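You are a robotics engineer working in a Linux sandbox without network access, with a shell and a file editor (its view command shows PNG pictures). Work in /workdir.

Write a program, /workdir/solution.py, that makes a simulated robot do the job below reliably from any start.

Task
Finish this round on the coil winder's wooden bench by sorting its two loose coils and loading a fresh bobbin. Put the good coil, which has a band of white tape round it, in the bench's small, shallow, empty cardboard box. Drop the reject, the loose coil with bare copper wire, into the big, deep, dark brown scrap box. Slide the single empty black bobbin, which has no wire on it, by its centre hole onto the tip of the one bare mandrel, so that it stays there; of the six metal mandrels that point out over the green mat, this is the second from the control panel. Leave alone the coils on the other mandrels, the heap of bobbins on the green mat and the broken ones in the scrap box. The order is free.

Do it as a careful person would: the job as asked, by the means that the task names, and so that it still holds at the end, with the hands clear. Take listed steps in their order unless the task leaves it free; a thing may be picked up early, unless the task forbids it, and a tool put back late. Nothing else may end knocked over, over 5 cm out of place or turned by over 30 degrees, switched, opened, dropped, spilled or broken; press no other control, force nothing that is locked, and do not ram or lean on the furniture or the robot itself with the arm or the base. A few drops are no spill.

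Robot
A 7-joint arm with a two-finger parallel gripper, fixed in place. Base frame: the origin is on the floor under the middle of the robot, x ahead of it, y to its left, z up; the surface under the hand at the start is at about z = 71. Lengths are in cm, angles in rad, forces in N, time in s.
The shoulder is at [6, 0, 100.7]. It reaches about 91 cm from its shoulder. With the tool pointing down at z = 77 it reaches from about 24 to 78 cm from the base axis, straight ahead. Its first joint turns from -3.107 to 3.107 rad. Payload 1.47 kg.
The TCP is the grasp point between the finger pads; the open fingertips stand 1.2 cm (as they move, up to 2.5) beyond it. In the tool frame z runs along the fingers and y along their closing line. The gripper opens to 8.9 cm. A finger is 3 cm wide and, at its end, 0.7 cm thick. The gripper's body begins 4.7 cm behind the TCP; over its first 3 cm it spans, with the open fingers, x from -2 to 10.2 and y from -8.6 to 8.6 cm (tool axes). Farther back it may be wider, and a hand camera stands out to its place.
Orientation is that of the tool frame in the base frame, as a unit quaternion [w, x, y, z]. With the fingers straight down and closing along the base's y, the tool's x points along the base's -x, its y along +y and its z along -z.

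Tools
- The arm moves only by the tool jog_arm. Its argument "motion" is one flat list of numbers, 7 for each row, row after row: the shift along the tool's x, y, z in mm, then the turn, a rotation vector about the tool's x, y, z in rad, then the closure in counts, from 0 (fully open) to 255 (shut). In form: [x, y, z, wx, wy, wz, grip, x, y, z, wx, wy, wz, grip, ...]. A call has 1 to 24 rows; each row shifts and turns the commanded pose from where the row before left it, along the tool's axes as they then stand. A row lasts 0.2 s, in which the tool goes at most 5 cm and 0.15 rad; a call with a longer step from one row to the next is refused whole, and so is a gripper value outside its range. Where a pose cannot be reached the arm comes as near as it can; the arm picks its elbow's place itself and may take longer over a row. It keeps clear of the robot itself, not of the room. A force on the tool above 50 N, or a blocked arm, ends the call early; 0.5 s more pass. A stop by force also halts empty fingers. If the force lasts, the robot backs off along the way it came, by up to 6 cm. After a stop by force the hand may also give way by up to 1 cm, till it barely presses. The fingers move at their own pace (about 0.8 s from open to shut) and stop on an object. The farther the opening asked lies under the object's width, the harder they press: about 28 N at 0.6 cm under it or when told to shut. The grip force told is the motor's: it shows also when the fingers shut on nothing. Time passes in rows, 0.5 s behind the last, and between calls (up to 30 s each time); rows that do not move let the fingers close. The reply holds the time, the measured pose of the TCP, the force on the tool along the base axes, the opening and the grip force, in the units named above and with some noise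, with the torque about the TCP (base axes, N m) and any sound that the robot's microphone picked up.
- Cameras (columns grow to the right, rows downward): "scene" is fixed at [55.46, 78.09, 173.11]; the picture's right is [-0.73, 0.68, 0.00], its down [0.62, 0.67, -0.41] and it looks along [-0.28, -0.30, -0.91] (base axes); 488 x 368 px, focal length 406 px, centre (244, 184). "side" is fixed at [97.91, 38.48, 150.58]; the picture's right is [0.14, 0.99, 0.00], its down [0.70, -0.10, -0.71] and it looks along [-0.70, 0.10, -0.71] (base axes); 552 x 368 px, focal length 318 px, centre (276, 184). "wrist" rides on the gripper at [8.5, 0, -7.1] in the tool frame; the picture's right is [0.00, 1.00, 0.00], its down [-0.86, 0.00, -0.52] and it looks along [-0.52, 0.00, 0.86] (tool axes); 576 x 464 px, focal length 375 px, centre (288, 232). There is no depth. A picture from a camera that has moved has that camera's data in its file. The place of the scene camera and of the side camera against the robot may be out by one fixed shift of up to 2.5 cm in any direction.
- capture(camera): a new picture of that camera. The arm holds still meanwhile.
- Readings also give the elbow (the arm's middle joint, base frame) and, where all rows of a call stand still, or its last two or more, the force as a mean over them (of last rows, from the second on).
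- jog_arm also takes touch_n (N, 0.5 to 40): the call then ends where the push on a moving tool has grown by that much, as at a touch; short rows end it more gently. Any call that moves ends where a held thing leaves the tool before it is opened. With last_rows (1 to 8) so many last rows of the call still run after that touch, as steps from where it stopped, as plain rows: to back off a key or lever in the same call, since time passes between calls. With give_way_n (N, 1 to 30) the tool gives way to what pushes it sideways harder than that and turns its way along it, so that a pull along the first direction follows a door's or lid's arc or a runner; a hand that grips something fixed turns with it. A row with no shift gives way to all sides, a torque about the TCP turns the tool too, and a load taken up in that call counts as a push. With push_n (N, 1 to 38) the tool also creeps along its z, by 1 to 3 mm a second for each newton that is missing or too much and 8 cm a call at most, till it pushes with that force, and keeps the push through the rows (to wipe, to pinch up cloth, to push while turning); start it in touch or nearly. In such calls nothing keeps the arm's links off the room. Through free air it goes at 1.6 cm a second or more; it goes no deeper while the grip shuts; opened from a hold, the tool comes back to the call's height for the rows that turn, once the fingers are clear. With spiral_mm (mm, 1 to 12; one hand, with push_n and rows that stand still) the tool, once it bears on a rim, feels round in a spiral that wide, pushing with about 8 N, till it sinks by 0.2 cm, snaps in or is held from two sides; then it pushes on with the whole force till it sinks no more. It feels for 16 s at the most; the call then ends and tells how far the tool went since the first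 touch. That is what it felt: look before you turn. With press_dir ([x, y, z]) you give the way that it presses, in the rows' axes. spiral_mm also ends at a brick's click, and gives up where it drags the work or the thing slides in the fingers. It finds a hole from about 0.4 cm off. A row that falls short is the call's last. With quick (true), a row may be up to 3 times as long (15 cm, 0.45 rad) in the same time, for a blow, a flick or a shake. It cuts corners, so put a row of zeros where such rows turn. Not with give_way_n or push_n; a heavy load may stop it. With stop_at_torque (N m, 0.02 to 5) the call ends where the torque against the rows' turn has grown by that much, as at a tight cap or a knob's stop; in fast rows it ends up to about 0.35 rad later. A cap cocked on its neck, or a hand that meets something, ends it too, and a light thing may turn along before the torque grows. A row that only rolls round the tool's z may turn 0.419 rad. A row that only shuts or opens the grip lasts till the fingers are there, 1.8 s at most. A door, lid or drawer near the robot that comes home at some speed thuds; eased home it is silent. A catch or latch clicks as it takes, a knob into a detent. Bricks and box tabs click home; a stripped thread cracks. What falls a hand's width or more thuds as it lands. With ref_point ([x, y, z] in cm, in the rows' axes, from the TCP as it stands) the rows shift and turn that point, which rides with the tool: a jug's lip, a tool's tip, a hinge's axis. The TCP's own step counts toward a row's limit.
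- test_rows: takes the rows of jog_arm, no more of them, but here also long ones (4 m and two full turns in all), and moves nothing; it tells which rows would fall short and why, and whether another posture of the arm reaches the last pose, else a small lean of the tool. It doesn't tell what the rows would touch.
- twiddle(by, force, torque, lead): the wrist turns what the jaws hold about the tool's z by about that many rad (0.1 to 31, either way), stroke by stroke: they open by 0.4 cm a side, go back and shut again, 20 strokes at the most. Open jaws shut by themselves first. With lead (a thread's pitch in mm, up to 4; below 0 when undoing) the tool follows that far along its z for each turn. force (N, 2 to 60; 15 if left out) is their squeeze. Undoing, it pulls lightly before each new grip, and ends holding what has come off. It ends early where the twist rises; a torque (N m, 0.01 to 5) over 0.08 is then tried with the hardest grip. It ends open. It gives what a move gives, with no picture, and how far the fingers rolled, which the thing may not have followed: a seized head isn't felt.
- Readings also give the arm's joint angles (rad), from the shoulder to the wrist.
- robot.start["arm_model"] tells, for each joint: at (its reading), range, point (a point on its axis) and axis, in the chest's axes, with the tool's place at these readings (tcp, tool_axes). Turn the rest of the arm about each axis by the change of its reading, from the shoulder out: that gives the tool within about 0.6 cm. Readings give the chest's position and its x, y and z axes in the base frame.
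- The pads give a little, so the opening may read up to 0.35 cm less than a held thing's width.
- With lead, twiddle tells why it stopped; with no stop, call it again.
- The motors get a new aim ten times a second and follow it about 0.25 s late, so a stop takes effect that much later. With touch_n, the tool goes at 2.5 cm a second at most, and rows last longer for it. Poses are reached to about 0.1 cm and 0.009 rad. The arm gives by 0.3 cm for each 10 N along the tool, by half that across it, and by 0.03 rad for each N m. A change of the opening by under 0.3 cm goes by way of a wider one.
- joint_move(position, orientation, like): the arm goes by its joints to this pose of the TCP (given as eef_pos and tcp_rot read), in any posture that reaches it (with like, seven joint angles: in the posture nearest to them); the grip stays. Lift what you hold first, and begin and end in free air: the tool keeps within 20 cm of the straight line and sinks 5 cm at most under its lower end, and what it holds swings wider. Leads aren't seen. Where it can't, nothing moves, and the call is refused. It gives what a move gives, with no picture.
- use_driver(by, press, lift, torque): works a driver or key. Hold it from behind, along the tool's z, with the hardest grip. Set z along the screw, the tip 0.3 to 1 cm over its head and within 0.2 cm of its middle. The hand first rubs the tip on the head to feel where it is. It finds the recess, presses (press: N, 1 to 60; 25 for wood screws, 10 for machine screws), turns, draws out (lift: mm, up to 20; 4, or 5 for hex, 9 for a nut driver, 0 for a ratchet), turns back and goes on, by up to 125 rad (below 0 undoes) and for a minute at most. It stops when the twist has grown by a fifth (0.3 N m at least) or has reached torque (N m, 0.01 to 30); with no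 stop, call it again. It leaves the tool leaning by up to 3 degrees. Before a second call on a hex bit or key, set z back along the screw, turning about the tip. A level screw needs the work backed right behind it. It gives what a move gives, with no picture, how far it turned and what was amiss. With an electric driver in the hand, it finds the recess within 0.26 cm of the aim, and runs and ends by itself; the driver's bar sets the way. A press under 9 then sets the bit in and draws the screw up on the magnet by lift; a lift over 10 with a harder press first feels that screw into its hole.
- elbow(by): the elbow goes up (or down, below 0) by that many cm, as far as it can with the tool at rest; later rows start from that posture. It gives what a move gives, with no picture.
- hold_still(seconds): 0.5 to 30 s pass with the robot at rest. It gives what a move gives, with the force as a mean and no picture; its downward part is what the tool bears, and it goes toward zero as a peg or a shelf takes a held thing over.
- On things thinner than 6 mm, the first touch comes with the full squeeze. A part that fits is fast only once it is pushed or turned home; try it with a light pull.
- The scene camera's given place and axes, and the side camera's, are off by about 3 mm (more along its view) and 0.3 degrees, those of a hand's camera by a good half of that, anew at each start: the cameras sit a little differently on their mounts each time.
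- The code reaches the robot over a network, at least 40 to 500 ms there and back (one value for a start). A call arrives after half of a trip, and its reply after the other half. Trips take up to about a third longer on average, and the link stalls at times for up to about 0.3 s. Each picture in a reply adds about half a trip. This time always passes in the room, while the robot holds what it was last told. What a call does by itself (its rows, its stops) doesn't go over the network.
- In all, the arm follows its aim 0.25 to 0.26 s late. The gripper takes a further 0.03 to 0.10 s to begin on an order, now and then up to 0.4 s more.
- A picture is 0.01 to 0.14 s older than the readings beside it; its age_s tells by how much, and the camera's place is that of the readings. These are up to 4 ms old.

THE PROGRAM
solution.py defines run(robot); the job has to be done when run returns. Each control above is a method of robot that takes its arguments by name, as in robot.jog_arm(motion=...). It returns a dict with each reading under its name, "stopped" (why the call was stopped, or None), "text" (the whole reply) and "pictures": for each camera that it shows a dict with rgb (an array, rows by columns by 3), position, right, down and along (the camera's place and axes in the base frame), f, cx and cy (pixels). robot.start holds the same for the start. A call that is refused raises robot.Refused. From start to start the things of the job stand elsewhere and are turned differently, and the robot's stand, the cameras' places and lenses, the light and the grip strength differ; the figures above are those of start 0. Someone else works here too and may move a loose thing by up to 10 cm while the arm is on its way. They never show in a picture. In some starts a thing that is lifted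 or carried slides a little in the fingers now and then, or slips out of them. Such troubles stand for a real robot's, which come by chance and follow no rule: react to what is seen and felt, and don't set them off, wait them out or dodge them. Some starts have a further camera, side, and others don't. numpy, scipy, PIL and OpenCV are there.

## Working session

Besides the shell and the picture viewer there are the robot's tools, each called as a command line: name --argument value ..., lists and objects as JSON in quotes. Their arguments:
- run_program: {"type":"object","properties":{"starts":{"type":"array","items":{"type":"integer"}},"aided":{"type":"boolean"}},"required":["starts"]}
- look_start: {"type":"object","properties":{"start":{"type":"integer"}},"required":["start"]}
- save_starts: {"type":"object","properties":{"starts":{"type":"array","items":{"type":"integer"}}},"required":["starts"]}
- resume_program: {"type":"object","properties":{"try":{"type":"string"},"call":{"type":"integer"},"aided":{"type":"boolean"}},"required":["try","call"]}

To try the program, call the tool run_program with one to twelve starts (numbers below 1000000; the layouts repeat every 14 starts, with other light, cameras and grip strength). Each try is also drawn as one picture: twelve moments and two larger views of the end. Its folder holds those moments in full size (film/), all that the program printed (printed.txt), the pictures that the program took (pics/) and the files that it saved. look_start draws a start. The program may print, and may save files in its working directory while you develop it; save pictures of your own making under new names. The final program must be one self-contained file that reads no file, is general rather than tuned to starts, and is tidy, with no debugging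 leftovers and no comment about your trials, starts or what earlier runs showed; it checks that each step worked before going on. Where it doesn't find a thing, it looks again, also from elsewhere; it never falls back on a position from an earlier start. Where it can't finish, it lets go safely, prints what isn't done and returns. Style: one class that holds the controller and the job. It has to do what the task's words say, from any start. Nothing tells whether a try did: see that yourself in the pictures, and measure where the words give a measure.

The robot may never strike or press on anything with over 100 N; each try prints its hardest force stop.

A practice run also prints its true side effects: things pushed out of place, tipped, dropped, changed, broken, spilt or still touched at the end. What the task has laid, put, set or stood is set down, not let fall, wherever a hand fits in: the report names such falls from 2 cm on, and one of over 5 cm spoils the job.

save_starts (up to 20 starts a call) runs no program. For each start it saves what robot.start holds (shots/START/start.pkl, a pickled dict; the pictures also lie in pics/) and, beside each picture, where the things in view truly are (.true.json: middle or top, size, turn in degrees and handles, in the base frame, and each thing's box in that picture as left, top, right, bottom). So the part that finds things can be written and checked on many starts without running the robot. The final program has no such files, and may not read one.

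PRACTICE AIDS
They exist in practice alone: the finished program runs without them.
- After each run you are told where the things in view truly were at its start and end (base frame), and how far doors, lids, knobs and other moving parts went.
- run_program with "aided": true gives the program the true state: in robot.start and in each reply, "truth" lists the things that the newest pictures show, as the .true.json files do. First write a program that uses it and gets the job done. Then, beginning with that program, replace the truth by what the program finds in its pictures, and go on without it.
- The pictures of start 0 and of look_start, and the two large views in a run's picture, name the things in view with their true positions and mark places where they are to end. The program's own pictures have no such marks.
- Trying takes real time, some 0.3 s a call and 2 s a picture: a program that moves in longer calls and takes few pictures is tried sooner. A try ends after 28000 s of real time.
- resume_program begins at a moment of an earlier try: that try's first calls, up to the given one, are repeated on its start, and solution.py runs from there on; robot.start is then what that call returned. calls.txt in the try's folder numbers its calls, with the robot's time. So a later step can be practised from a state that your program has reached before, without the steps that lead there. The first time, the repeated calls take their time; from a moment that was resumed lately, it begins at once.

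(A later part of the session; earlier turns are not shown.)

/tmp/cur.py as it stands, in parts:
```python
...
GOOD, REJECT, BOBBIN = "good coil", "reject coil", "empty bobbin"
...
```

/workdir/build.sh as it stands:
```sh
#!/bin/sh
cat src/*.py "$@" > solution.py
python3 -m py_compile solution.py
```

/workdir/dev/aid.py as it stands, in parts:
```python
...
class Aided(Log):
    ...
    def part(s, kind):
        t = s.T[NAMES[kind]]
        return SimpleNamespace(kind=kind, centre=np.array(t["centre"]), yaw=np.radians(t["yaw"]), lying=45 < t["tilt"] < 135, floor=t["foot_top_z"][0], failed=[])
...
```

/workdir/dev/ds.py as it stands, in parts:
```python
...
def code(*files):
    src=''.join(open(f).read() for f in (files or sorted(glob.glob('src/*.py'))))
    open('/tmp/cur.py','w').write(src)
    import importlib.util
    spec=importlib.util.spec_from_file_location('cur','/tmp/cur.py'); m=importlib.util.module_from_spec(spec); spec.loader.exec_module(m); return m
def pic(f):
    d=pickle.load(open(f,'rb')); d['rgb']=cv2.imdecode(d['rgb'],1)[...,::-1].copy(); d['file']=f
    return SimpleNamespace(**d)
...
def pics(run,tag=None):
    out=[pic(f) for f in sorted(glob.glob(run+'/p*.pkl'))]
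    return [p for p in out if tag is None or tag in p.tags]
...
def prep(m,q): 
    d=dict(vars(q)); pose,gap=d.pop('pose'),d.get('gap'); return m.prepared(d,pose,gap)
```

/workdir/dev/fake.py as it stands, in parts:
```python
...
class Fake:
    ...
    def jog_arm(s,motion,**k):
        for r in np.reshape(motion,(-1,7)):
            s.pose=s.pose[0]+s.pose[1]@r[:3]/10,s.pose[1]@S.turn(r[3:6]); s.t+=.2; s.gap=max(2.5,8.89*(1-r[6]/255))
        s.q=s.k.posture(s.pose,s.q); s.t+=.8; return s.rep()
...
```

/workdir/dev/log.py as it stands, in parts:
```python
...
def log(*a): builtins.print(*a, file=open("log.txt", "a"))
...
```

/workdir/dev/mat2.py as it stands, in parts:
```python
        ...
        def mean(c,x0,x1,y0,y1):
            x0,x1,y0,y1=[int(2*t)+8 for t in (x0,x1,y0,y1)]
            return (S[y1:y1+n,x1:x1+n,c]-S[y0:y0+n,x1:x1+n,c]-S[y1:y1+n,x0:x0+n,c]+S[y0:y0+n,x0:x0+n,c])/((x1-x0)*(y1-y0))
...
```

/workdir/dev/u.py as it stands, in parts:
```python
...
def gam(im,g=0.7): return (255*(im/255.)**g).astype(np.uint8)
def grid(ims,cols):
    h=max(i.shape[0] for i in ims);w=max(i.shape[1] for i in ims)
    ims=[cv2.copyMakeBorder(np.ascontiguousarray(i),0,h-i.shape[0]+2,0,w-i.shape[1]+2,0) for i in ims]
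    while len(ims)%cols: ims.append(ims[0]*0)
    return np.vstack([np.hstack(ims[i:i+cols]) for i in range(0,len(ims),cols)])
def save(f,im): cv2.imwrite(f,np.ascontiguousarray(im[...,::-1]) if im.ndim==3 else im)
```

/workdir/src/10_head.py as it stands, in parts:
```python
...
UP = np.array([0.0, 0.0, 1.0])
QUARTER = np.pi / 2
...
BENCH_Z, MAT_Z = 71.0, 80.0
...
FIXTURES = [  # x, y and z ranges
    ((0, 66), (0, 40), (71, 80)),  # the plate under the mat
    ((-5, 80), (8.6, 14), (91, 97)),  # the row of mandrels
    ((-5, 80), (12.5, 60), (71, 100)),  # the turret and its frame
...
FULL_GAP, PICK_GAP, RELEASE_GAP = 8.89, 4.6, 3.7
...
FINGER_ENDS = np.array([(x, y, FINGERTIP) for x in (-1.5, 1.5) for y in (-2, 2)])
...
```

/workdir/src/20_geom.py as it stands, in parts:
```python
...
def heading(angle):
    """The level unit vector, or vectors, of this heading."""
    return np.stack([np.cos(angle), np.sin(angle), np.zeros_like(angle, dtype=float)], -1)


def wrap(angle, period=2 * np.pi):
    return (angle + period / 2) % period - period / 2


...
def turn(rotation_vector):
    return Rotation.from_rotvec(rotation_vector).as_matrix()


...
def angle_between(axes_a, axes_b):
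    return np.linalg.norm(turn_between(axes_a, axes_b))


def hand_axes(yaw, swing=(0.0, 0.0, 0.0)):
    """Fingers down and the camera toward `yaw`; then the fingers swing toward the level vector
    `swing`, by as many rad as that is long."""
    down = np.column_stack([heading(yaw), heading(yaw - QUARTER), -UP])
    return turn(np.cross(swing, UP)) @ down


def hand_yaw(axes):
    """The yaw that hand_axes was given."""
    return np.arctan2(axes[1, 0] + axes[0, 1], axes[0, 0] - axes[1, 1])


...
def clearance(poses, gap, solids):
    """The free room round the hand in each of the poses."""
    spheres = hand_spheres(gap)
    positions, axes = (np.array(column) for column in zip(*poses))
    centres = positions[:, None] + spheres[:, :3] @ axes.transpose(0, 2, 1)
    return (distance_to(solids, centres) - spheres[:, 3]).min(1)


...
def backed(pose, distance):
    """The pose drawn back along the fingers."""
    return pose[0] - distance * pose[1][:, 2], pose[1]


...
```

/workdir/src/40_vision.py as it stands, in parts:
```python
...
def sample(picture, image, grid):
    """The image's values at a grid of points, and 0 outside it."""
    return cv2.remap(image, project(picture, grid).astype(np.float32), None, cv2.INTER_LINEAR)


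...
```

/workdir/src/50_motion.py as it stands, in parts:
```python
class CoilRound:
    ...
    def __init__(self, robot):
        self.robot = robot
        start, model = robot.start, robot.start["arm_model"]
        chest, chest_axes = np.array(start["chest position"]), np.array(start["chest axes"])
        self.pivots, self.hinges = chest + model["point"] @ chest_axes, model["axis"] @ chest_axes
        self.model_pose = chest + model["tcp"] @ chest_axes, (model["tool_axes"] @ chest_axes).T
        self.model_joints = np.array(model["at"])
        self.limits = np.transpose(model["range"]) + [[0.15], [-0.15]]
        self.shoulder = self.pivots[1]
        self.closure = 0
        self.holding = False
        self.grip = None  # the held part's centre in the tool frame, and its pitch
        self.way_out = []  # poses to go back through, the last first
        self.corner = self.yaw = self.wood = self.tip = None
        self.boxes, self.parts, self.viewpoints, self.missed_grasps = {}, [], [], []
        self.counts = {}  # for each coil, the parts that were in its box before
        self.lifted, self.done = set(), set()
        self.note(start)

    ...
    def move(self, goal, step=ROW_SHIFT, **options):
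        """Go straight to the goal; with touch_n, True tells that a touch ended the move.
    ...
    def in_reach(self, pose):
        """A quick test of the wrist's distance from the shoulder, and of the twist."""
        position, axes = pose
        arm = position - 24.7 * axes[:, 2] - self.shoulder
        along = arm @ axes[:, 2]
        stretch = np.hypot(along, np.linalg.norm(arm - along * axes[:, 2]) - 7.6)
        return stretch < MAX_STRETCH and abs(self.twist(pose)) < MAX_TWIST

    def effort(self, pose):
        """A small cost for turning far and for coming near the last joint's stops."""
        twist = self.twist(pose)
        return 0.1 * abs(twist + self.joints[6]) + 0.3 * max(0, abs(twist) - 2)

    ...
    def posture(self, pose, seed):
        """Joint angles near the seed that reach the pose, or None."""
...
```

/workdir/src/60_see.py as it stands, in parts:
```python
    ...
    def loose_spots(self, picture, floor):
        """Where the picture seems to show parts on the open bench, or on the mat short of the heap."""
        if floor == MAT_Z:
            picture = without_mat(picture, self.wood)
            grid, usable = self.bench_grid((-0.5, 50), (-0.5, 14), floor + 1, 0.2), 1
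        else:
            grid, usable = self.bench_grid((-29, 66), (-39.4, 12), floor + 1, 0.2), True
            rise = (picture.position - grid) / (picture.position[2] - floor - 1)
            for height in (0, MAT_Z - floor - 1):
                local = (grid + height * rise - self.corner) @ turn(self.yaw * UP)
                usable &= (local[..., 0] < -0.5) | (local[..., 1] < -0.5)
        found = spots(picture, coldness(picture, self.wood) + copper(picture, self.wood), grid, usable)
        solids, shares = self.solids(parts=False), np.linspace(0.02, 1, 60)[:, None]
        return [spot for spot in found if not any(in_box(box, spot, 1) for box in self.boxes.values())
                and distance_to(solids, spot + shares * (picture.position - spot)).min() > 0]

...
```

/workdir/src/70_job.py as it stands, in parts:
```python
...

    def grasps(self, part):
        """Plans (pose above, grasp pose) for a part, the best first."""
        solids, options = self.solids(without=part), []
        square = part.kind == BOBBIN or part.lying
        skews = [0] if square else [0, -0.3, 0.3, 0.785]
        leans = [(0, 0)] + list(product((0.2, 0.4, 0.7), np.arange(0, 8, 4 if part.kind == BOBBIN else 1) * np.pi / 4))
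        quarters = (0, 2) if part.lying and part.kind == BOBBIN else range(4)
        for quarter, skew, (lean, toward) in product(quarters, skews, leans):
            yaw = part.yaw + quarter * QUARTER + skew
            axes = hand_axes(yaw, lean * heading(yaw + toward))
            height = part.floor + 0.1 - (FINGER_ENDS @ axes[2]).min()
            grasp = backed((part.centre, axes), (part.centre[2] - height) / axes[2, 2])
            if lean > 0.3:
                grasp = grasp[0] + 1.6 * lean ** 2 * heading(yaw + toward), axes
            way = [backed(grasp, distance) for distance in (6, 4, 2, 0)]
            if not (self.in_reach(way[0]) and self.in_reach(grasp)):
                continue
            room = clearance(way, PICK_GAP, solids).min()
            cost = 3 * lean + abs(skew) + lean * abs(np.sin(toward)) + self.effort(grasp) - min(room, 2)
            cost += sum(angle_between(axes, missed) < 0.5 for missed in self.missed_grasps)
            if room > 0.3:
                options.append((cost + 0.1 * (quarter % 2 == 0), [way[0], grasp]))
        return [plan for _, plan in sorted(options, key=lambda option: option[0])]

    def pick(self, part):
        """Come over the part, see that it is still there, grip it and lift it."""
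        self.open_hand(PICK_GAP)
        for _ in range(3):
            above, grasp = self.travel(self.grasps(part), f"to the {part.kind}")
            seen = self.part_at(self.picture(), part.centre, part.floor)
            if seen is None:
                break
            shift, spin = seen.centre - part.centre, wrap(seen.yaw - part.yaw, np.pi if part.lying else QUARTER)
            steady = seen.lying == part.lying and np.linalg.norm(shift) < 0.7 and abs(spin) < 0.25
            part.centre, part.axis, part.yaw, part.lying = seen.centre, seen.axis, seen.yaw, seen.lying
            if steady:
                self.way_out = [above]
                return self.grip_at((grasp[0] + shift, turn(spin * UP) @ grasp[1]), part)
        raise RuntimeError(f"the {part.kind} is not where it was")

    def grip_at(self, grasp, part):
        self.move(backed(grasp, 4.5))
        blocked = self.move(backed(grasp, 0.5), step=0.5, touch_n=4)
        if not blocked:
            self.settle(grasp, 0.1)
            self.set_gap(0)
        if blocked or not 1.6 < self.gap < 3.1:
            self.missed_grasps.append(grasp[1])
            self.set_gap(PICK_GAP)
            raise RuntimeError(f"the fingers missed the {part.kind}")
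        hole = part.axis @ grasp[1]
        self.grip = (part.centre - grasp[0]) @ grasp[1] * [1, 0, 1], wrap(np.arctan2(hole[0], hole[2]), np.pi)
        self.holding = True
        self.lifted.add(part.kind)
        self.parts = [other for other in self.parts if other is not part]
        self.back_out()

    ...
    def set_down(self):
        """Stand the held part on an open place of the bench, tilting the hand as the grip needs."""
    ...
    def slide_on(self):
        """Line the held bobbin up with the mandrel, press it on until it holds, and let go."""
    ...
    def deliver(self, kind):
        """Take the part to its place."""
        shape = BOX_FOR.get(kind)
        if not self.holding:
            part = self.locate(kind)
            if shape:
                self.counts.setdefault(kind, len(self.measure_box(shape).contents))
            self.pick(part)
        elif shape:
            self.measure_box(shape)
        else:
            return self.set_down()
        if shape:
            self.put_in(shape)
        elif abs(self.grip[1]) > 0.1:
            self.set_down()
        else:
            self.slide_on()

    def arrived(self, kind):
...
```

View /workdir/runs/019_start402/film.png

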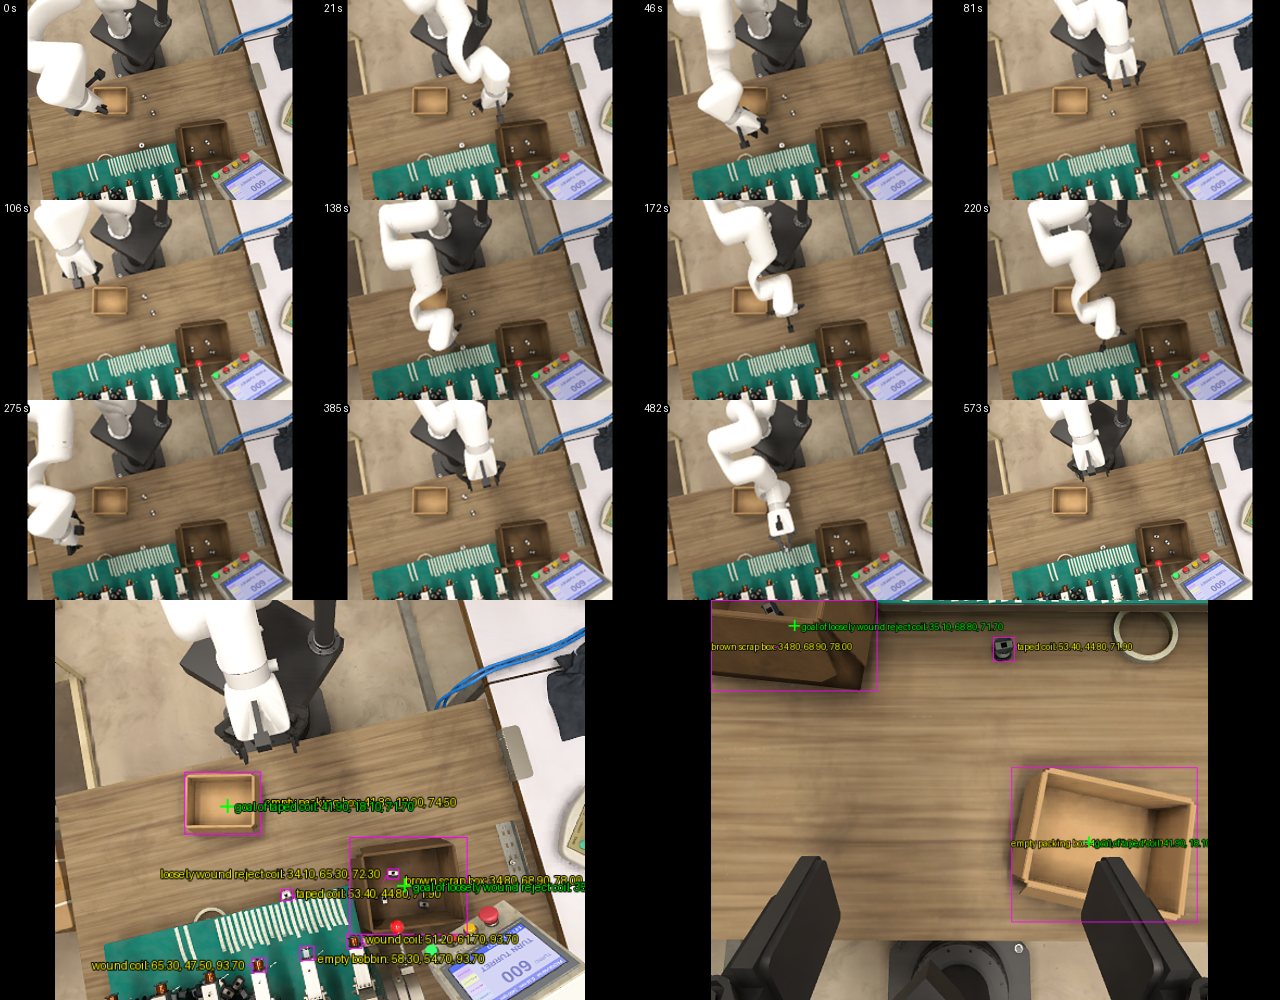

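```bash
cd /workdir; cat dev/u.py; cat > /tmp/v.py <<'E'
import sys; sys.path.insert(0,'dev')
from ds import *
r=sys.argv[1]; ims=[gam(pic(f'runs/{r}/p{int(i):03d}.pkl').rgb) for i in sys.argv[2:]]
save(grid(ims,2),'/tmp/o.png')
E
cp /tmp/v.py dev/v.py; python3 dev/v.py 019_start402 5 8 14 2; grep -n "" runs/019_start402/calls.txt | sed -n 28,42p | cut -c1-250
```

```text
import pickle,cv2,numpy as np
np.set_printoptions(precision=2, suppress=True, linewidth=200)
def load(f,cam='wrist'): return pickle.load(open(f,'rb'))['pictures'][cam]
def proj(p,X):
    d=np.asarray(X,float)-p['position']; z=d@p['along']
    return np.stack([p['cx']+p['f']*(d@p['right'])/z,p['cy']+p['f']*(d@p['down'])/z],-1)
def ray(p,uv):
    uv=np.asarray(uv,float)
    return p['along']+((uv[...,0:1]-p['cx'])*p['right']+(uv[...,1:2]-p['cy'])*p['down'])/p['f']
def rect(p,o,ex,ey,w,h,res):
    xs=np.arange(-w/2,w/2+1e-6,res); ys=np.arange(-h/2,h/2+1e-6,res)
    X=np.asarray(o,float)+xs[None,:,None]*np.asarray(ex,float)+ys[:,None,None]*np.asarray(ey,float)
    uv=(proj(p,X)-0.5).astype(np.float32)
    return cv2.remap(p['rgb'],uv[...,0],uv[...,1],cv2.INTER_CUBIC)
def gam(im,g=0.7): return (255*(im/255.)**g).astype(np.uint8)
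def grid(ims,cols):
    h=max(i.shape[0] for i in ims);w=max(i.shape[1] for i in ims)
    ims=[cv2.copyMakeBorder(np.ascontiguousarray(i),0,h-i.shape[0]+2,0,w-i.shape[1]+2,0) for i in ims]
    while len(ims)%cols: ims.append(ims[0]*0)
    return np.vstack([np.hstack(ims[i:i+cols]) for i in range(0,len(ims),cols)])
def save(f,im): cv2.imwrite(f,np.ascontiguousarray(im[...,::-1]) if im.ndim==3 else im)
28:28 47.1 s joint_move
29:29 47.4 s capture
30:30 49.2 s jog_arm
31:31 51.8 s jog_arm
32:32 52.8 s jog_arm
33:33 54.0 s jog_arm
34:34 55.1 s jog_arm
35:35 56.1 s jog_arm
36:36 57.2 s jog_arm
37:37 58.6 s jog_arm
38:38 61.4 s jog_arm
39:39 62.8 s jog_arm
40:40 64.5 s jog_arm
41:41 66.5 s joint_move
42:42 68.0 s joint_moveTraceback (most recent call last):
  File "/workdir/dev/v.py", line 4, in <module>
    save(grid(ims,2),'/tmp/o.png')
    ~~~~^^^^^^^^^^^^^^^^^^^^^^^^^^
  File "/workdir/dev/u.py", line 21, in save
    def save(f,im): cv2.imwrite(f,np.ascontiguousarray(im[...,::-1]) if im.ndim==3 else im)
                                                                        ^^^^^^^
AttributeError: 'str' object has no attribute 'ndim'
```

```bash
cd /workdir; sed -i "s#save(grid(ims,2),'/tmp/o.png')#save('/tmp/o.png',grid(ims,2))#" dev/v.py; python3 dev/v.py 019_start402 5 8 14 2
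```

```text
(no output)
```

View /tmp/o.png

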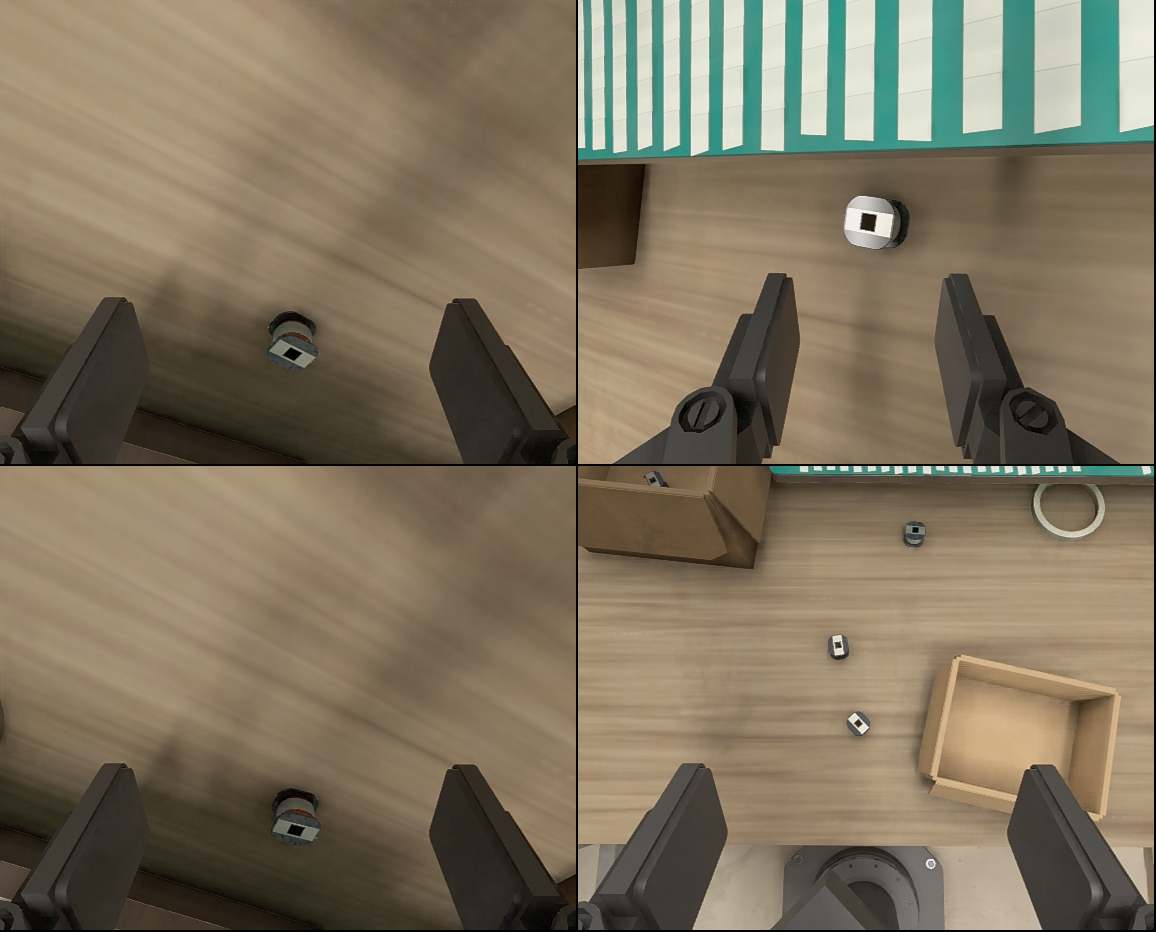

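```bash
cd /workdir; cat > /tmp/a.py <<'E'
import sys; sys.path.insert(0,'dev')
from ds import *
m=code()
ims=[]
for r,ii in (('019_start402',(1,2,3)),('019_start405',(1,2,3)),('019_start407',(1,2,3))):
    last=pics('runs/'+r)[-1]
    for i in ii:
        q=pic(f'runs/{r}/p{i:03d}.pkl'); p=prep(m,q)
        xs=np.arange(-10,70,0.07); zs=np.arange(82,68,-0.07)
        g=last.corner*[1,1,0]+xs[None,:,None]*m.heading(last.yaw)+zs[:,None,None]*m.UP
        im=gam(m.sample(p,q.rgb,g),0.55)
        for z in (80,78,76): im[int((82-z)/0.07),::8]=(255,0,0)
        if im.mean()>20: ims.append(im)
save('/tmp/o.png',grid(ims[:7],1))
E
python3 /tmp/a.py
```

```text
(no output)
```

View /tmp/o.png

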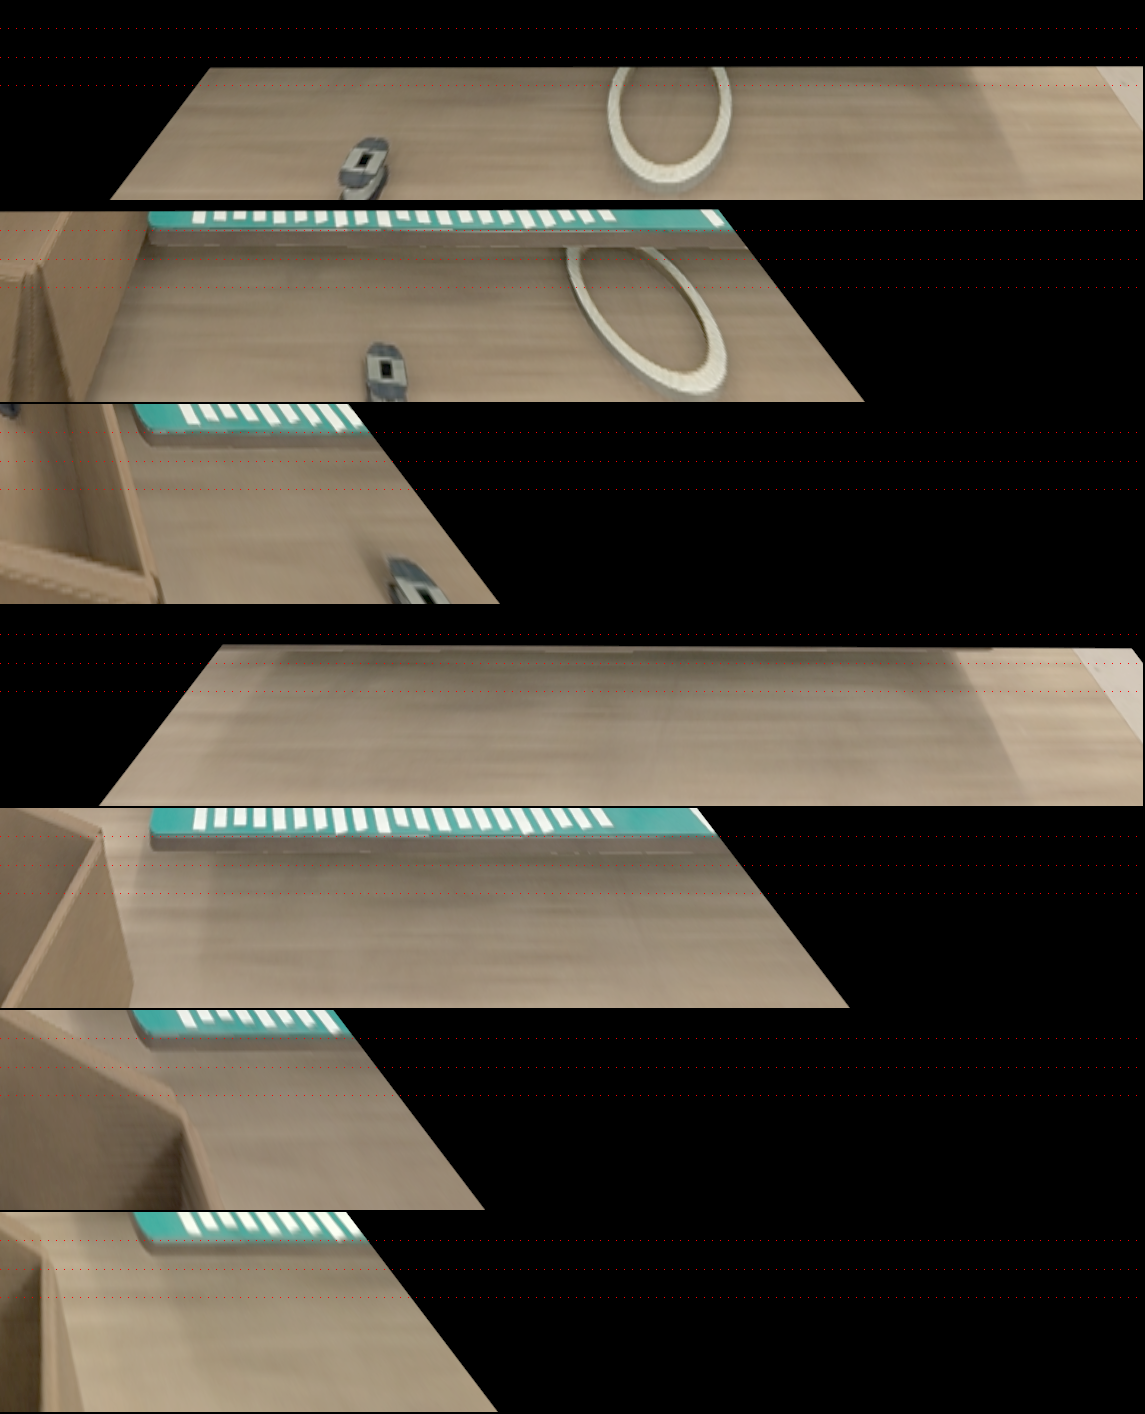

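```bash
cd /workdir; python3 - <<'E'
import re
def sub(f,a,b):
    s=open(f).read(); assert s.count(a)==1,(f,a,s.count(a)); open(f,'w').write(s.replace(a,b))
sub('src/10_head.py','''    ((0, 66), (0, 40), (71, 80)),  # the plate under the mat
''','''    ((0, 66), (0, 40), (78.7, 80)),  # the plate under the mat
    ((0, 66), (6, 40), (71, 79)),  # its foot
''')
sub('src/60_see.py','''            for height in (0, MAT_Z - floor - 1):
                local = (grid + height * rise - self.corner) @ turn(self.yaw * UP)
''','''            for height in (MAT_Z - 1.3, MAT_Z):
                local = (grid + (height - floor - 1) * rise - self.corner) @ turn(self.yaw * UP)
''')
sub('src/70_job.py','''        square = part.kind == BOBBIN or part.lying
        skews = [0] if square else [0, -0.3, 0.3, 0.785]
        leans = [(0, 0)] + list(product((0.2, 0.4, 0.7), np.arange(0, 8, 4 if part.kind == BOBBIN else 1) * np.pi / 4))
        quarters = (0, 2) if part.lying and part.kind == BOBBIN else range(4)
        for quarter, skew, (lean, toward) in product(quarters, skews, leans):
            yaw = part.yaw + quarter * QUARTER + skew
            axes = hand_axes(yaw, lean * heading(yaw + toward))
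            height = part.floor + 0.1 - (FINGER_ENDS @ axes[2]).min()
            grasp = backed((part.centre, axes), (part.centre[2] - height) / axes[2, 2])
            if lean > 0.3:
                grasp = grasp[0] + 1.6 * lean ** 2 * heading(yaw + toward), axes
            way''','''        skews = [0] if part.lying else [0, -0.3, 0.3, -0.6, 0.6]
        quarters = (0, 2) if part.lying and part.kind == BOBBIN else range(4)
        for quarter, skew, lean, roll in product(quarters, skews, (0, -0.2, 0.2, -0.4, 0.4, -0.7, 0.7), (0, -0.22, 0.22)):
            yaw = part.yaw + quarter * QUARTER + skew
            axes = hand_axes(yaw, lean * heading(yaw) + roll * heading(yaw + QUARTER))
            height = part.floor + 0.1 - (FINGER_ENDS @ axes[2]).min()
            grasp = backed((part.centre + 1.6 * lean * abs(lean) * heading(yaw), axes), (part.centre[2] - height) / axes[2, 2])
            way''')
sub('src/70_job.py','''cost = 3 * lean + abs(skew) + lean * abs(np.sin(toward)) + self.effort(grasp) - min(room, 2)''','''cost = 3 * abs(lean) + 5 * abs(roll) + 1.5 * abs(skew) + self.effort(grasp) - min(room, 2)''')
E
grep -n "kind == BOBBIN" src/*.py
```

```text
src/70_job.py:8:        quarters = (0, 2) if part.lying and part.kind == BOBBIN else range(4)
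src/70_job.py:222:        if kind == BOBBIN:
```

```bash
cd /workdir; cat > dev/sub.py <<'E'
def sub(f,a,b):
    import glob
    f=glob.glob('src/%s*'%f)[0] if not f.startswith(('src','dev')) else f
    s=open(f).read(); assert s.count(a)==1,(f,a,s.count(a)); open(f,'w').write(s.replace(a,b))
E
python3 - <<'E'
import sys; sys.path.insert(0,'dev')
from sub import sub
s=open('src/70_job.py').read()
a=s.index('    def grasps('); b=s.index('    def pick(')
s=s[:a]+'''    def grasps(self, part):
        """Plans (pose above, grasp pose) for a part, the best first."""
        solids, options = self.solids(without=part), []
        skews, leans = [0] if part.lying else [0, -0.3, 0.3, -0.6, 0.6], [0, -0.2, 0.2, -0.4, 0.4, -0.7, 0.7]
        for quarter, skew, lean, roll in product(range(4), skews, leans, (0, -0.22, 0.22)):
            yaw = part.yaw + quarter * QUARTER + skew
            axes = hand_axes(yaw, lean * heading(yaw) + roll * heading(yaw + QUARTER))
            height = part.floor + 0.1 - (FINGER_ENDS @ axes[2]).min()
            middle = part.centre + 1.6 * lean * abs(lean) * heading(yaw)
            grasp = backed((middle, axes), (middle[2] - height) / axes[2, 2])
            way = [backed(grasp, distance) for distance in (6, 4, 2, 0)]
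            if not (self.in_reach(way[0]) and self.in_reach(grasp)):
                continue
            room = clearance(way, PICK_GAP, solids).min()
            cost = 3 * abs(lean) + 5 * abs(roll) + 1.5 * abs(skew) + self.effort(grasp) - min(room, 2)
            cost += sum(angle_between(axes, missed) < 0.5 for missed in self.missed_grasps)
            if part.kind == BOBBIN:
                cost += 0.5 * any((skew, lean, roll)) + 3 * abs(part.axis @ axes[:, 1])
            if room > 0.3:
                options.append((cost + 0.1 * (quarter % 2 == 0), [way[0], grasp]))
        return [plan for _, plan in sorted(options, key=lambda option: option[0])]

'''+s[b:]
open('src/70_job.py','w').write(s)
sub('70','''        self.holding = True
''','''        self.held_squarely = abs(hole[2]) > 0.995 and abs(wrap(hand_yaw(grasp[1]) - part.yaw, QUARTER)) < 0.1
        self.holding = True
''')
sub('70','''        elif abs(self.grip[1]) > 0.1:
            self.set_down()
        else:
            self.slide_on()
''','''        elif self.held_squarely:
            self.slide_on()
        else:
            self.set_down()
''')
sub('50','''        self.holding = False
        self.grip = None''','''        self.holding = self.held_squarely = False
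        self.grip = None''')
E
cat > dev/x_drop.py <<'E'

class Exp(Log):
    """drop each part once, somewhere on its way"""
    def __init__(s, robot):
        super().__init__(robot); s.spilt = set()
        s.rng = np.random.default_rng(int(robot.start["pictures"]["scene"]["rgb"].sum()))
    def spill(s):
        if s.holding and s.kind not in s.spilt:
            s.spilt.add(s.kind); log("## spill", s.kind, (s.pose[0] - s.corner + 80 * UP) @ turn(s.yaw * UP))
            s.robot.jog_arm(motion=[0, 0, 0, 0, 0, 0, 140]); s.robot.jog_arm(motion=[0] * 6 + [255])
    def grip_at(s, grasp, part):
        super().grip_at(grasp, part)
        if s.kind not in s.spilt:
            p, a = s.pose
            try:
                for t in (1.0, 0.8, 0.5):
                    q = (p + s.rng.uniform(2, 6) * UP, hand_axes(hand_yaw(a), t * heading(hand_yaw(a))))
                    if clearance([q], s.gap, s.solids())[0] > 3 and s.posture(q, s.joints) is not None:
                        s.move(q); break
            except RuntimeError as e: log(e)
            s.spill()
Runner = Exp
E
./build.sh dev/log.py dev/x_drop.py
```

```text
(no output)
```

run_program --starts '[402,403,404]'

```text
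start 402: the program ran to its end; ended at 545 s after 302 calls; force stops 0; side effects: none; picture: runs/020_start402/film.png
truly, at the start (base frame, cm): taped coil middle [52.7, 43.6, 71.9], turned 130.0 degrees; empty packing box middle [41.8, 18.0, 74.5], turned 123.0 degrees; loosely wound reject coil middle [35.6, 39.7, 71.9], turned 54.0 degrees; brown scrap box middle [34.8, 68.9, 78.0], turned 39.0 degrees; empty bobbin middle [30.7, 31.3, 71.9], turned -91.0 degrees; second side A mandrel top [58.2, 54.6, 94.1], turned -45.0 degrees; wound coil middle [65.3, 47.5, 93.7], turned -45.0 degrees; wound coil middle [72.4, 40.5, 93.7], turned -45.0 degrees; tape strip middle [62.0, 38.0, 80.0], turned -41.0 degrees; tape strip middle [63.1, 37.0, 80.0], turned -41.0 degrees; tape strip middle [61.1, 39.1, 80.0], turned -41.0 degrees; tape strip middle [60.1, 40.2, 80.0], turned -41.0 degrees; tape strip middle [64.3, 36.1, 80.0], turned -41.0 degrees; tape strip middle [59.1, 41.2, 80.0], turned -41.0 degrees; tape strip middle [57.9, 42.2, 80.0], turned -42.0 degrees; tape strip middle [65.2, 35.1, 80.0], turned -42.0 degrees
truly, at the end (base frame, cm): taped coil middle [51.9, 43.6, 72.3], turned -157.0 degrees; empty packing box middle [41.8, 18.0, 74.5], turned 123.0 degrees; loosely wound reject coil middle [44.9, 39.7, 72.3], turned -100.0 degrees; brown scrap box middle [34.8, 68.9, 78.0], turned 39.0 degrees; empty bobbin middle [58.3, 54.7, 93.7], turned -45.0 degrees; second side A mandrel top [58.2, 54.6, 94.1], turned -45.0 degrees; tape strip middle [49.6, 50.5, 80.0], turned -41.0 degrees; tape strip middle [52.6, 47.3, 80.0], turned -42.0 degrees; tape strip middle [53.8, 46.4, 80.0], turned -42.0 degrees; tape strip middle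 [54.8, 45.1, 80.0], turned -42.0 degrees; tape strip middle [45.5, 54.5, 80.0], turned -41.0 degrees; tape strip middle [56.9, 43.3, 80.0], turned -42.0 degrees; tape strip middle [57.9, 42.2, 80.0], turned -42.0 degrees; tape strip middle [60.1, 40.2, 80.0], turned -41.0 degrees; tape strip middle [61.1, 39.1, 80.0], turned -41.0 degrees; wound coil middle [51.2, 61.7, 93.7], turned -45.0 degrees
truly, parts that move: tape strip length turns from 0 (shut) to 110 (open) degrees: -0.1 at the start, -0.1 to -0.1 on the way, -0.1 at the end; emergency stop knob slides from 0 (shut) to 7 (open) mm: 0 at the start, 0 to 0 on the way, 0 at the end; turret clamp lever turns from 0 (shut) to 55 (open) degrees: -0 at the start, -0 to -0 on the way, -0 at the end; yellow reset button slides from 0 (shut) to 4 (open) mm: -0 at the start, -0 to -0 on the way, -0 at the end; red stop button slides from 0 (shut) to 4 (open) mm: -0 at the start, -0 to -0 on the way, -0 at the end; green start button slides from 0 (shut) to 4 (open) mm: -0 at the start, -0 to -0 on the way, -0 at the end; tape strip length turns from 0 (shut) to 110 (open) degrees: -0.1 at the start, -0.1 to -0.1 on the way, -0.1 at the end; tape strip length turns from 0 (shut) to 110 (open) degrees: 0.1 at the start, 0.1 to 0.1 on the way, 0.1 at the end
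good coil: the part slipped out of the fingers
the good coil is nowhere in sight
reject coil: the part slipped out of the fingers
the reject coil is nowhere in sight
empty bobbin: the part slipped out of the fingers
good coil: NOT DONE
reject coil: NOT DONE

start 403: the program ran to its end; ended at 393 s after 257 calls; force stops 0; side effects: none; picture: runs/020_start403/film.png
truly, at the start (base frame, cm): taped coil middle [48.4, -42.1, 71.9], turned 82.0 degrees; empty packing box middle [29.0, -58.6, 74.5], turned -114.0 degrees; loosely wound reject coil middle [43.9, -24.0, 71.9], turned -87.0 degrees; brown scrap box middle [60.0, -9.8, 78.0], turned -2.0 degrees; empty bobbin middle [27.6, -36.2, 71.9], turned 106.0 degrees; second side A mandrel top [69.8, -37.6, 94.1], turned -90.0 degrees
truly, at the end (base frame, cm): taped coil middle [28.9, -58.5, 72.3], turned -46.0 degrees; empty packing box middle [29.0, -58.6, 74.5], turned -114.0 degrees; loosely wound reject coil middle [56.8, -11.9, 72.3], turned 111.0 degrees; brown scrap box middle [60.0, -9.8, 78.0], turned -2.0 degrees; empty bobbin middle [69.9, -37.6, 93.7], turned 90.0 degrees; second side A mandrel top [69.8, -37.6, 94.1], turned -90.0 degrees; wound coil middle [69.8, -27.6, 93.7], turned -90.0 degrees; tape strip middle [60.7, -53.5, 80.0], turned -86.0 degrees; wound coil middle [69.8, -47.6, 93.7], turned -90.0 degrees; tape strip middle [60.9, -56.3, 80.0], turned -87.0 degrees; tape strip length middle [62.2, -54.9, 80.0], turned to -0.1 degrees (shut 0.0, open 110.0); tape strip length middle [63.2, -53.3, 80.0], turned to 0.1 degrees (shut 0.0, open 110.0)
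truly, parts that move: tape strip length turns from 0 (shut) to 110 (open) degrees: -0.1 at the start, -0.1 to -0 on the way, -0.1 at the end; tape strip length turns from 0 (shut) to 110 (open) degrees: -0.1 at the start, -0.1 to -0.1 on the way, -0.1 at the end; tape strip length turns from 0 (shut) to 110 (open) degrees: -0.1 at the start, -0.1 to -0.1 on the way, -0.1 at the end; tape strip length turns from 0 (shut) to 110 (open) degrees: 0.1 at the start, 0.1 to 0.1 on the way, 0.1 at the end; tape strip length turns from 0 (shut) to 110 (open) degrees: -0.1 at the start, -0.1 to -0.1 on the way, -0.1 at the end; tape strip length turns from 0 (shut) to 110 (open) degrees: -0.1 at the start, -0.1 to -0.1 on the way, -0.1 at the end; tape strip length turns from 0 (shut) to 110 (open) degrees: -0.1 at the start, -0.1 to -0.1 on the way, -0.1 at the end; tape strip length turns from 0 (shut) to 110 (open) degrees: -0.1 at the start, -0.1 to -0.1 on the way, -0.1 at the end
good coil: the part slipped out of the fingers
reject coil: the part slipped out of the fingers
empty bobbin: the part slipped out of the fingers

start 404: the program ran to its end; ended at 338 s after 216 calls; force stops 0; side effects: spare bobbin on the floor; spare bobbin was dropped, not set down; picture: runs/020_start404/film.png
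truly, at the start (base frame, cm): taped coil middle [42.7, 45.2, 71.9], turned -46.0 degrees; empty packing box middle [68.1, 33.7, 74.5], turned 180.0 degrees; loosely wound reject coil middle [16.6, 39.9, 71.9], turned -47.0 degrees; brown scrap box middle [7.1, 58.2, 78.0], turned 67.0 degrees; empty bobbin middle [37.2, 33.9, 71.9], turned -124.0 degrees; second side A mandrel top [37.6, 74.8, 94.1], turned 0.0 degrees; broken bobbin middle [13.4, 59.0, 72.3], turned 63.0 degrees
truly, at the end (base frame, cm): taped coil middle [69.5, 34.8, 72.3], turned -68.0 degrees; empty packing box middle [68.1, 33.7, 74.5], turned 180.0 degrees; loosely wound reject coil middle [16.6, 35.1, 72.3], turned -5.0 degrees; brown scrap box middle [7.1, 58.2, 78.0], turned 67.0 degrees; empty bobbin middle [33.3, 50.3, 0.9], turned -37.0 degrees; second side A mandrel top [37.6, 74.8, 94.1], turned 0.0 degrees; tape strip middle [41.8, 65.6, 80.0], turned 3.0 degrees; wound coil middle [27.6, 74.8, 93.7], turned 0.0 degrees; wound coil middle [47.6, 74.8, 93.7], turned 0.0 degrees
truly, parts that move: emergency stop knob slides from 0 (shut) to 7 (open) mm: 0 at the start, 0 to 0 on the way, 0 at the end; turret clamp lever turns from 0 (shut) to 55 (open) degrees: -0 at the start, -0 to -0 on the way, -0 at the end; yellow reset button slides from 0 (shut) to 4 (open) mm: -0 at the start, -0 to -0 on the way, -0 at the end; red stop button slides from 0 (shut) to 4 (open) mm: -0 at the start, -0 to -0 on the way, -0 at the end; green start button slides from 0 (shut) to 4 (open) mm: -0 at the start, -0 to -0 on the way, -0 at the end; tape strip length turns from 0 (shut) to 110 (open) degrees: -0.1 at the start, -0.1 to -0.1 on the way, -0.1 at the end; tape strip length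 turns from 0 (shut) to 110 (open) degrees: -0.1 at the start, -0.1 to -0.1 on the way, -0.1 at the end; tape strip length turns from 0 (shut) to 110 (open) degrees: -0.1 at the start, -0.1 to -0.1 on the way, -0.1 at the end
good coil: the part slipped out of the fingers
reject coil: the part slipped out of the fingers
the reject coil is nowhere in sight
empty bobbin: the part slipped out of the fingers
the empty bobbin is nowhere in sight
reject coil: NOT DONE
empty bobbin: NOT DONE
```

```bash
cd /workdir; for r in 402 403 404; do echo; echo $r; grep -E "fit_part|##|!!|==|to the|stop" runs/020_start$r/log.txt | cut -c1-130; done
```

```text
402
== good coil t=1 calls=2 pics=1
   .fit_part [52.84 43.74 71.95] 130 ly0 q0.77 [0.96 0.04 0.  ]
   .fit_part [30.74 31.16 71.95] 89 ly0 q0.87 [0. 0. 1.]
   .fit_part [35.48 39.54 71.95] 54 ly0 q0.81 [0.   0.91 0.09]
   to the good coil 0 [16.17 -2.31 74.01] tw -0.1 lean 0.40 room 1.8 [ 0.76  0.52 -0.01  2.03 -0.09  0.19  0.14]
   .fit_part [52.82 43.45 71.95] 129 ly0 q0.50 None
## spill good coil [16.   -4.66 84.25]
!! good coil: the part slipped out of the fingers
== good coil t=69 calls=31 pics=10
   .fit_part [30.74 31.16 71.95] 87 ly0 q0.87 [0. 0. 1.]
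   .fit_part [35.49 39.55 71.95] 52 ly0 q0.81 [0.   0.93 0.07]
   .fit_part None
   .fit_part [30.93 31.15 71.95] 90 ly0 q0.87 [0. 0. 1.]
   .fit_part None
   .fit_part [35.83 39.68 71.95] 54 ly0 q0.84 [0.   0.94 0.06]
   .fit_part [30.72 31.41 71.95] 89 ly0 q0.86 [0. 0. 1.]
   .fit_part [35.59 39.72 71.95] 56 ly0 q0.80 [0.   0.88 0.12]
   .fit_part None
!! the good coil is nowhere in sight
== reject coil t=198 calls=77 pics=33
   to the reject coil 0 [  6.27 -16.68  73.62] tw -1.5 lean 0.00 room 3.8 [ 0.93  0.34  0.    2.14 -0.    0.67  1.53]
   .fit_part [35.49 39.65 71.95] 55 ly0 q0.86 [0.   0.86 0.14]
## spill reject coil [  6.4  -16.7   85.14]
!! reject coil: the part slipped out of the fingers
== reject coil t=238 calls=93 pics=36
   .fit_part None
   .fit_part None
   .fit_part [31.01 31.25 71.95] 89 ly0 q0.88 [0. 0. 1.]
   .fit_part [30.71 31.3  71.95] 87 ly0 q0.86 [0. 0. 1.]
   .fit_part None
   .fit_part None
   .fit_part [30.98 31.4  71.95] 90 ly0 q0.88 [0. 0. 1.]
   .fit_part None
   .fit_part None
!! the reject coil is nowhere in sight
== empty bobbin t=360 calls=137 pics=57
   to the empty bobbin 0 [  9.47 -25.9   73.62] tw 0.7 lean 0.00 room 2.7 [ 0.83  0.09  0.07  2.5  -0.01  0.55 -0.67]
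   .fit_part [30.85 31.21 71.95] 88 ly0 q0.92 [0. 0. 1.]
## spill empty bobbin [  9.5  -25.95  82.22]
!! empty bobbin: the part slipped out of the fingers
== empty bobbin t=387 calls=147 pics=58
   .fit_part [28.22 41.15 71.95] 45 ly0 q0.88 [0. 0. 1.]
   .fit_part None
   .fit_part None
   to the empty bobbin 0 [  0.67 -20.88  73.62] tw -1.9 lean 0.00 room 5.8 [ 1.06  0.27  0.02  2.25 -0.01  0.62  1.88]
   .fit_part [28.25 41.2  71.95] 43 ly0 q0.90 [0. 0. 1.]
   to the mandrel 1 [12.6  7.6 93.7] tw -0.0 lean 1.57 room 2.4 [ 0.93  0.26 -0.08  2.21  0.23 -0.13 -0.17]
!! good coil: NOT DONE
!! reject coil: NOT DONE
!! empty bobbin: done

403
== good coil t=1 calls=2 pics=1
   .fit_part [ 48.42 -41.98  71.95] 83 ly0 q0.82 [0.96 0.04 0.  ]
   .fit_part [ 27.66 -36.09  71.95] 104 ly0 q0.92 [0. 0. 1.]
   .fit_part [ 43.92 -23.91  71.95] 92 ly0 q0.88 [0.   0.89 0.11]
   to the good coil 0 [ 16.93 -11.59  73.62] tw 2.2 lean 0.00 room 4.5 [-0.77  0.62 -0.01  1.67  0.01  0.84 -2.23]
   .fit_part [ 48.51 -42.03  71.95] 82 ly0 q0.89 [1. 0. 0.]
## spill good coil [ 16.89 -11.53  84.95]
!! good coil: the part slipped out of the fingers
== good coil t=59 calls=30 pics=10
   .fit_part [ 48.45 -37.5   71.95] 100 ly0 q0.83 [0.95 0.05 0.  ]
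   .fit_part [ 27.64 -36.09  71.95] 105 ly0 q0.91 [0. 0. 1.]
   .fit_part [ 43.9  -23.89  71.95] 93 ly0 q0.88 [0.  0.9 0.1]
   to the good coil 0 [ 12.46 -11.53  73.62] tw -0.7 lean 0.00 room 4.4 [-0.7   0.53 -0.02  1.83  0.02  0.77  0.66]
   .fit_part [ 48.49 -37.65  71.95] 99 ly0 q0.87 [1. 0. 0.]
   into the packing box 0 [ 33.47 -31.03  74.02] tw 0.4 lean 0.00 room 2.0 [-1.17  0.63 -0.03  1.43  0.02  1.08 -0.39]
   [stop 118.2] stopped in row 3: the force on the tool changed by as much a [28.93, -58.51, 74.08] 2.36
== reject coil t=126 calls=61 pics=20
   to the reject coil 0 [ -1.16 -16.07  73.62] tw -2.5 lean 0.00 room 1.5 [-0.55  0.22 -0.01  2.33  0.01  0.59  2.52]
   .fit_part [ 43.98 -24.01  71.95] 93 ly0 q0.90 [0.01 0.83 0.16]
## spill reject coil [ -1.21 -16.13  79.59]
!! reject coil: the part slipped out of the fingers
== reject coil t=164 calls=77 pics=23
   .fit_part [ 43.77 -23.74  71.95] 93 ly0 q0.88 [0.   0.89 0.11]
   .fit_part [ 27.65 -36.06  71.95] 105 ly0 q0.92 [0. 0. 1.]
   to the reject coil 0 [ -1.28 -16.2   73.62] tw -2.5 lean 0.00 room 1.6 [-0.57  0.22  0.01  2.33  0.    0.6   2.52]
   .fit_part [ 43.83 -23.86  71.95] 93 ly0 q0.90 [0.   0.77 0.23]
   into the scrap box 0 [-13.09  -3.27  76.62] tw 0.6 lean 0.00 room 1.1 [-0.29  0.19  0.07  1.88 -0.02  1.07 -0.57]
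   [stop 225.2] stopped in row 12: the force on the tool changed by as much  [56.72, -11.95, 76.81] 2.58
== empty bobbin t=231 calls=109 pics=32
   to the empty bobbin 0 [ 11.03 -32.33  73.62] tw 1.3 lean 0.00 room 4.4 [-1.02  0.14 -0.01  2.42  0.01  0.57 -1.3 ]
   .fit_part [ 27.62 -36.28  71.95] 106 ly0 q0.90 [0. 0. 1.]
## spill empty bobbin [ 10.97 -32.31  83.94]
!! empty bobbin: the part slipped out of the fingers
== empty bobbin t=252 calls=119 pics=33
   .fit_part [ 44.12 -35.5   71.95] 96 ly0 q0.87 [0. 0. 1.]
   to the empty bobbin 0 [ 10.52 -15.86  73.62] tw 0.9 lean 0.00 room 5.2 [-0.71  0.41 -0.04  2.04  0.02  0.7  -0.87]
   .fit_part [ 44.23 -35.54  71.95] 95 ly0 q0.89 [0. 0. 1.]
   to the mandrel 0 [12.6  7.6 93.7] tw 0.5 lean 1.57 room 2.4 [-0.55  0.49 -0.4   2.11  2.23  1.35 -2.58]
!! good coil: done
!! reject coil: done
!! empty bobbin: done

404
== good coil t=1 calls=2 pics=1
   .fit_part [42.8  45.26 71.95] 136 ly0 q0.83 [0.86 0.   0.14]
   .fit_part [16.5  40.03 71.95] 132 ly0 q0.84 [0.   0.91 0.09]
   .fit_part [37.22 34.01 71.95] 57 ly0 q0.88 [0. 0. 1.]
   to the good coil 0 [ 17.99 -19.64  73.62] tw 1.5 lean 0.00 room 6.3 [ 0.86  0.58  0.04  1.75 -0.03  0.81 -1.46]
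   .fit_part [42.67 45.31 71.95] 135 ly0 q0.90 [1. 0. 0.]
## spill good coil [ 17.98 -19.59  82.93]
!! good coil: the part slipped out of the fingers
== good coil t=58 calls=30 pics=10
   .fit_part [37.2  33.84 71.95] 57 ly0 q0.92 [0. 0. 1.]
   .fit_part [34.28 53.77 71.95] 164 ly0 q0.86 [1. 0. 0.]
   .fit_part [16.43 39.83 71.95] 135 ly0 q0.86 [0.01 0.92 0.07]
   to the good coil 0 [  9.46 -11.11  73.62] tw 1.8 lean 0.00 room 2.4 [ 1.06  0.66  0.04  1.62 -0.04  0.86 -1.75]
   .fit_part [34.34 54.03 71.95] 161 ly0 q0.90 [1. 0. 0.]
   into the packing box 0 [ 44.31 -30.02  74.37] tw 1.5 lean 0.20 room 2.3 [ 0.52  0.83 -0.03  1.15  0.03  0.96 -1.47]
   [stop 111.2] stopped in row 2: the force on the tool changed by as much a [69.08, 34.72, 74.48] 2.33
== reject coil t=117 calls=60 pics=20
   to the reject coil 0 [ -8.12 -25.33  73.87] tw -2.1 lean 0.20 room 1.7 [1.09 0.07 0.15 2.55 0.39 0.46 1.69]
   .fit_part [16.44 39.85 71.95] 134 ly0 q0.89 [0.02 0.9  0.09]
## spill reject coil [ -7.25 -26.2   79.71]
!! reject coil: the part slipped out of the fingers
== reject coil t=158 calls=77 pics=23
   .fit_part None
   .fit_part [37.23 34.05 71.95] 58 ly0 q0.88 [0. 0. 1.]
   .fit_part [37.18 33.8  71.95] 55 ly0 q0.93 [0. 0. 1.]
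   .fit_part [36.99 33.9  71.95] 56 ly0 q0.92 [0.09 0.   0.91]
   .fit_part None
!! the reject coil is nowhere in sight
== empty bobbin t=234 calls=111 pics=40
   to the empty bobbin 0 [ 12.14 -30.9   73.62] tw -1.4 lean 0.00 room 12.5 [ 0.84  0.25 -0.01  2.28  0.01  0.62  1.42]
   .fit_part [37.07 33.84 71.95] 57 ly0 q0.93 [0.14 0.   0.86]
## spill empty bobbin [ 12.16 -30.89  85.63]
!! empty bobbin: the part slipped out of the fingers
== empty bobbin t=259 calls=122 pics=41
   .fit_part [16.41 34.86 72.18] 88 ly1 q0.74 [0.09 0.9  0.01]
   .fit_part None
!! the empty bobbin is nowhere in sight
!! good coil: done
!! reject coil: NOT DONE
!! empty bobbin: NOT DONE
```

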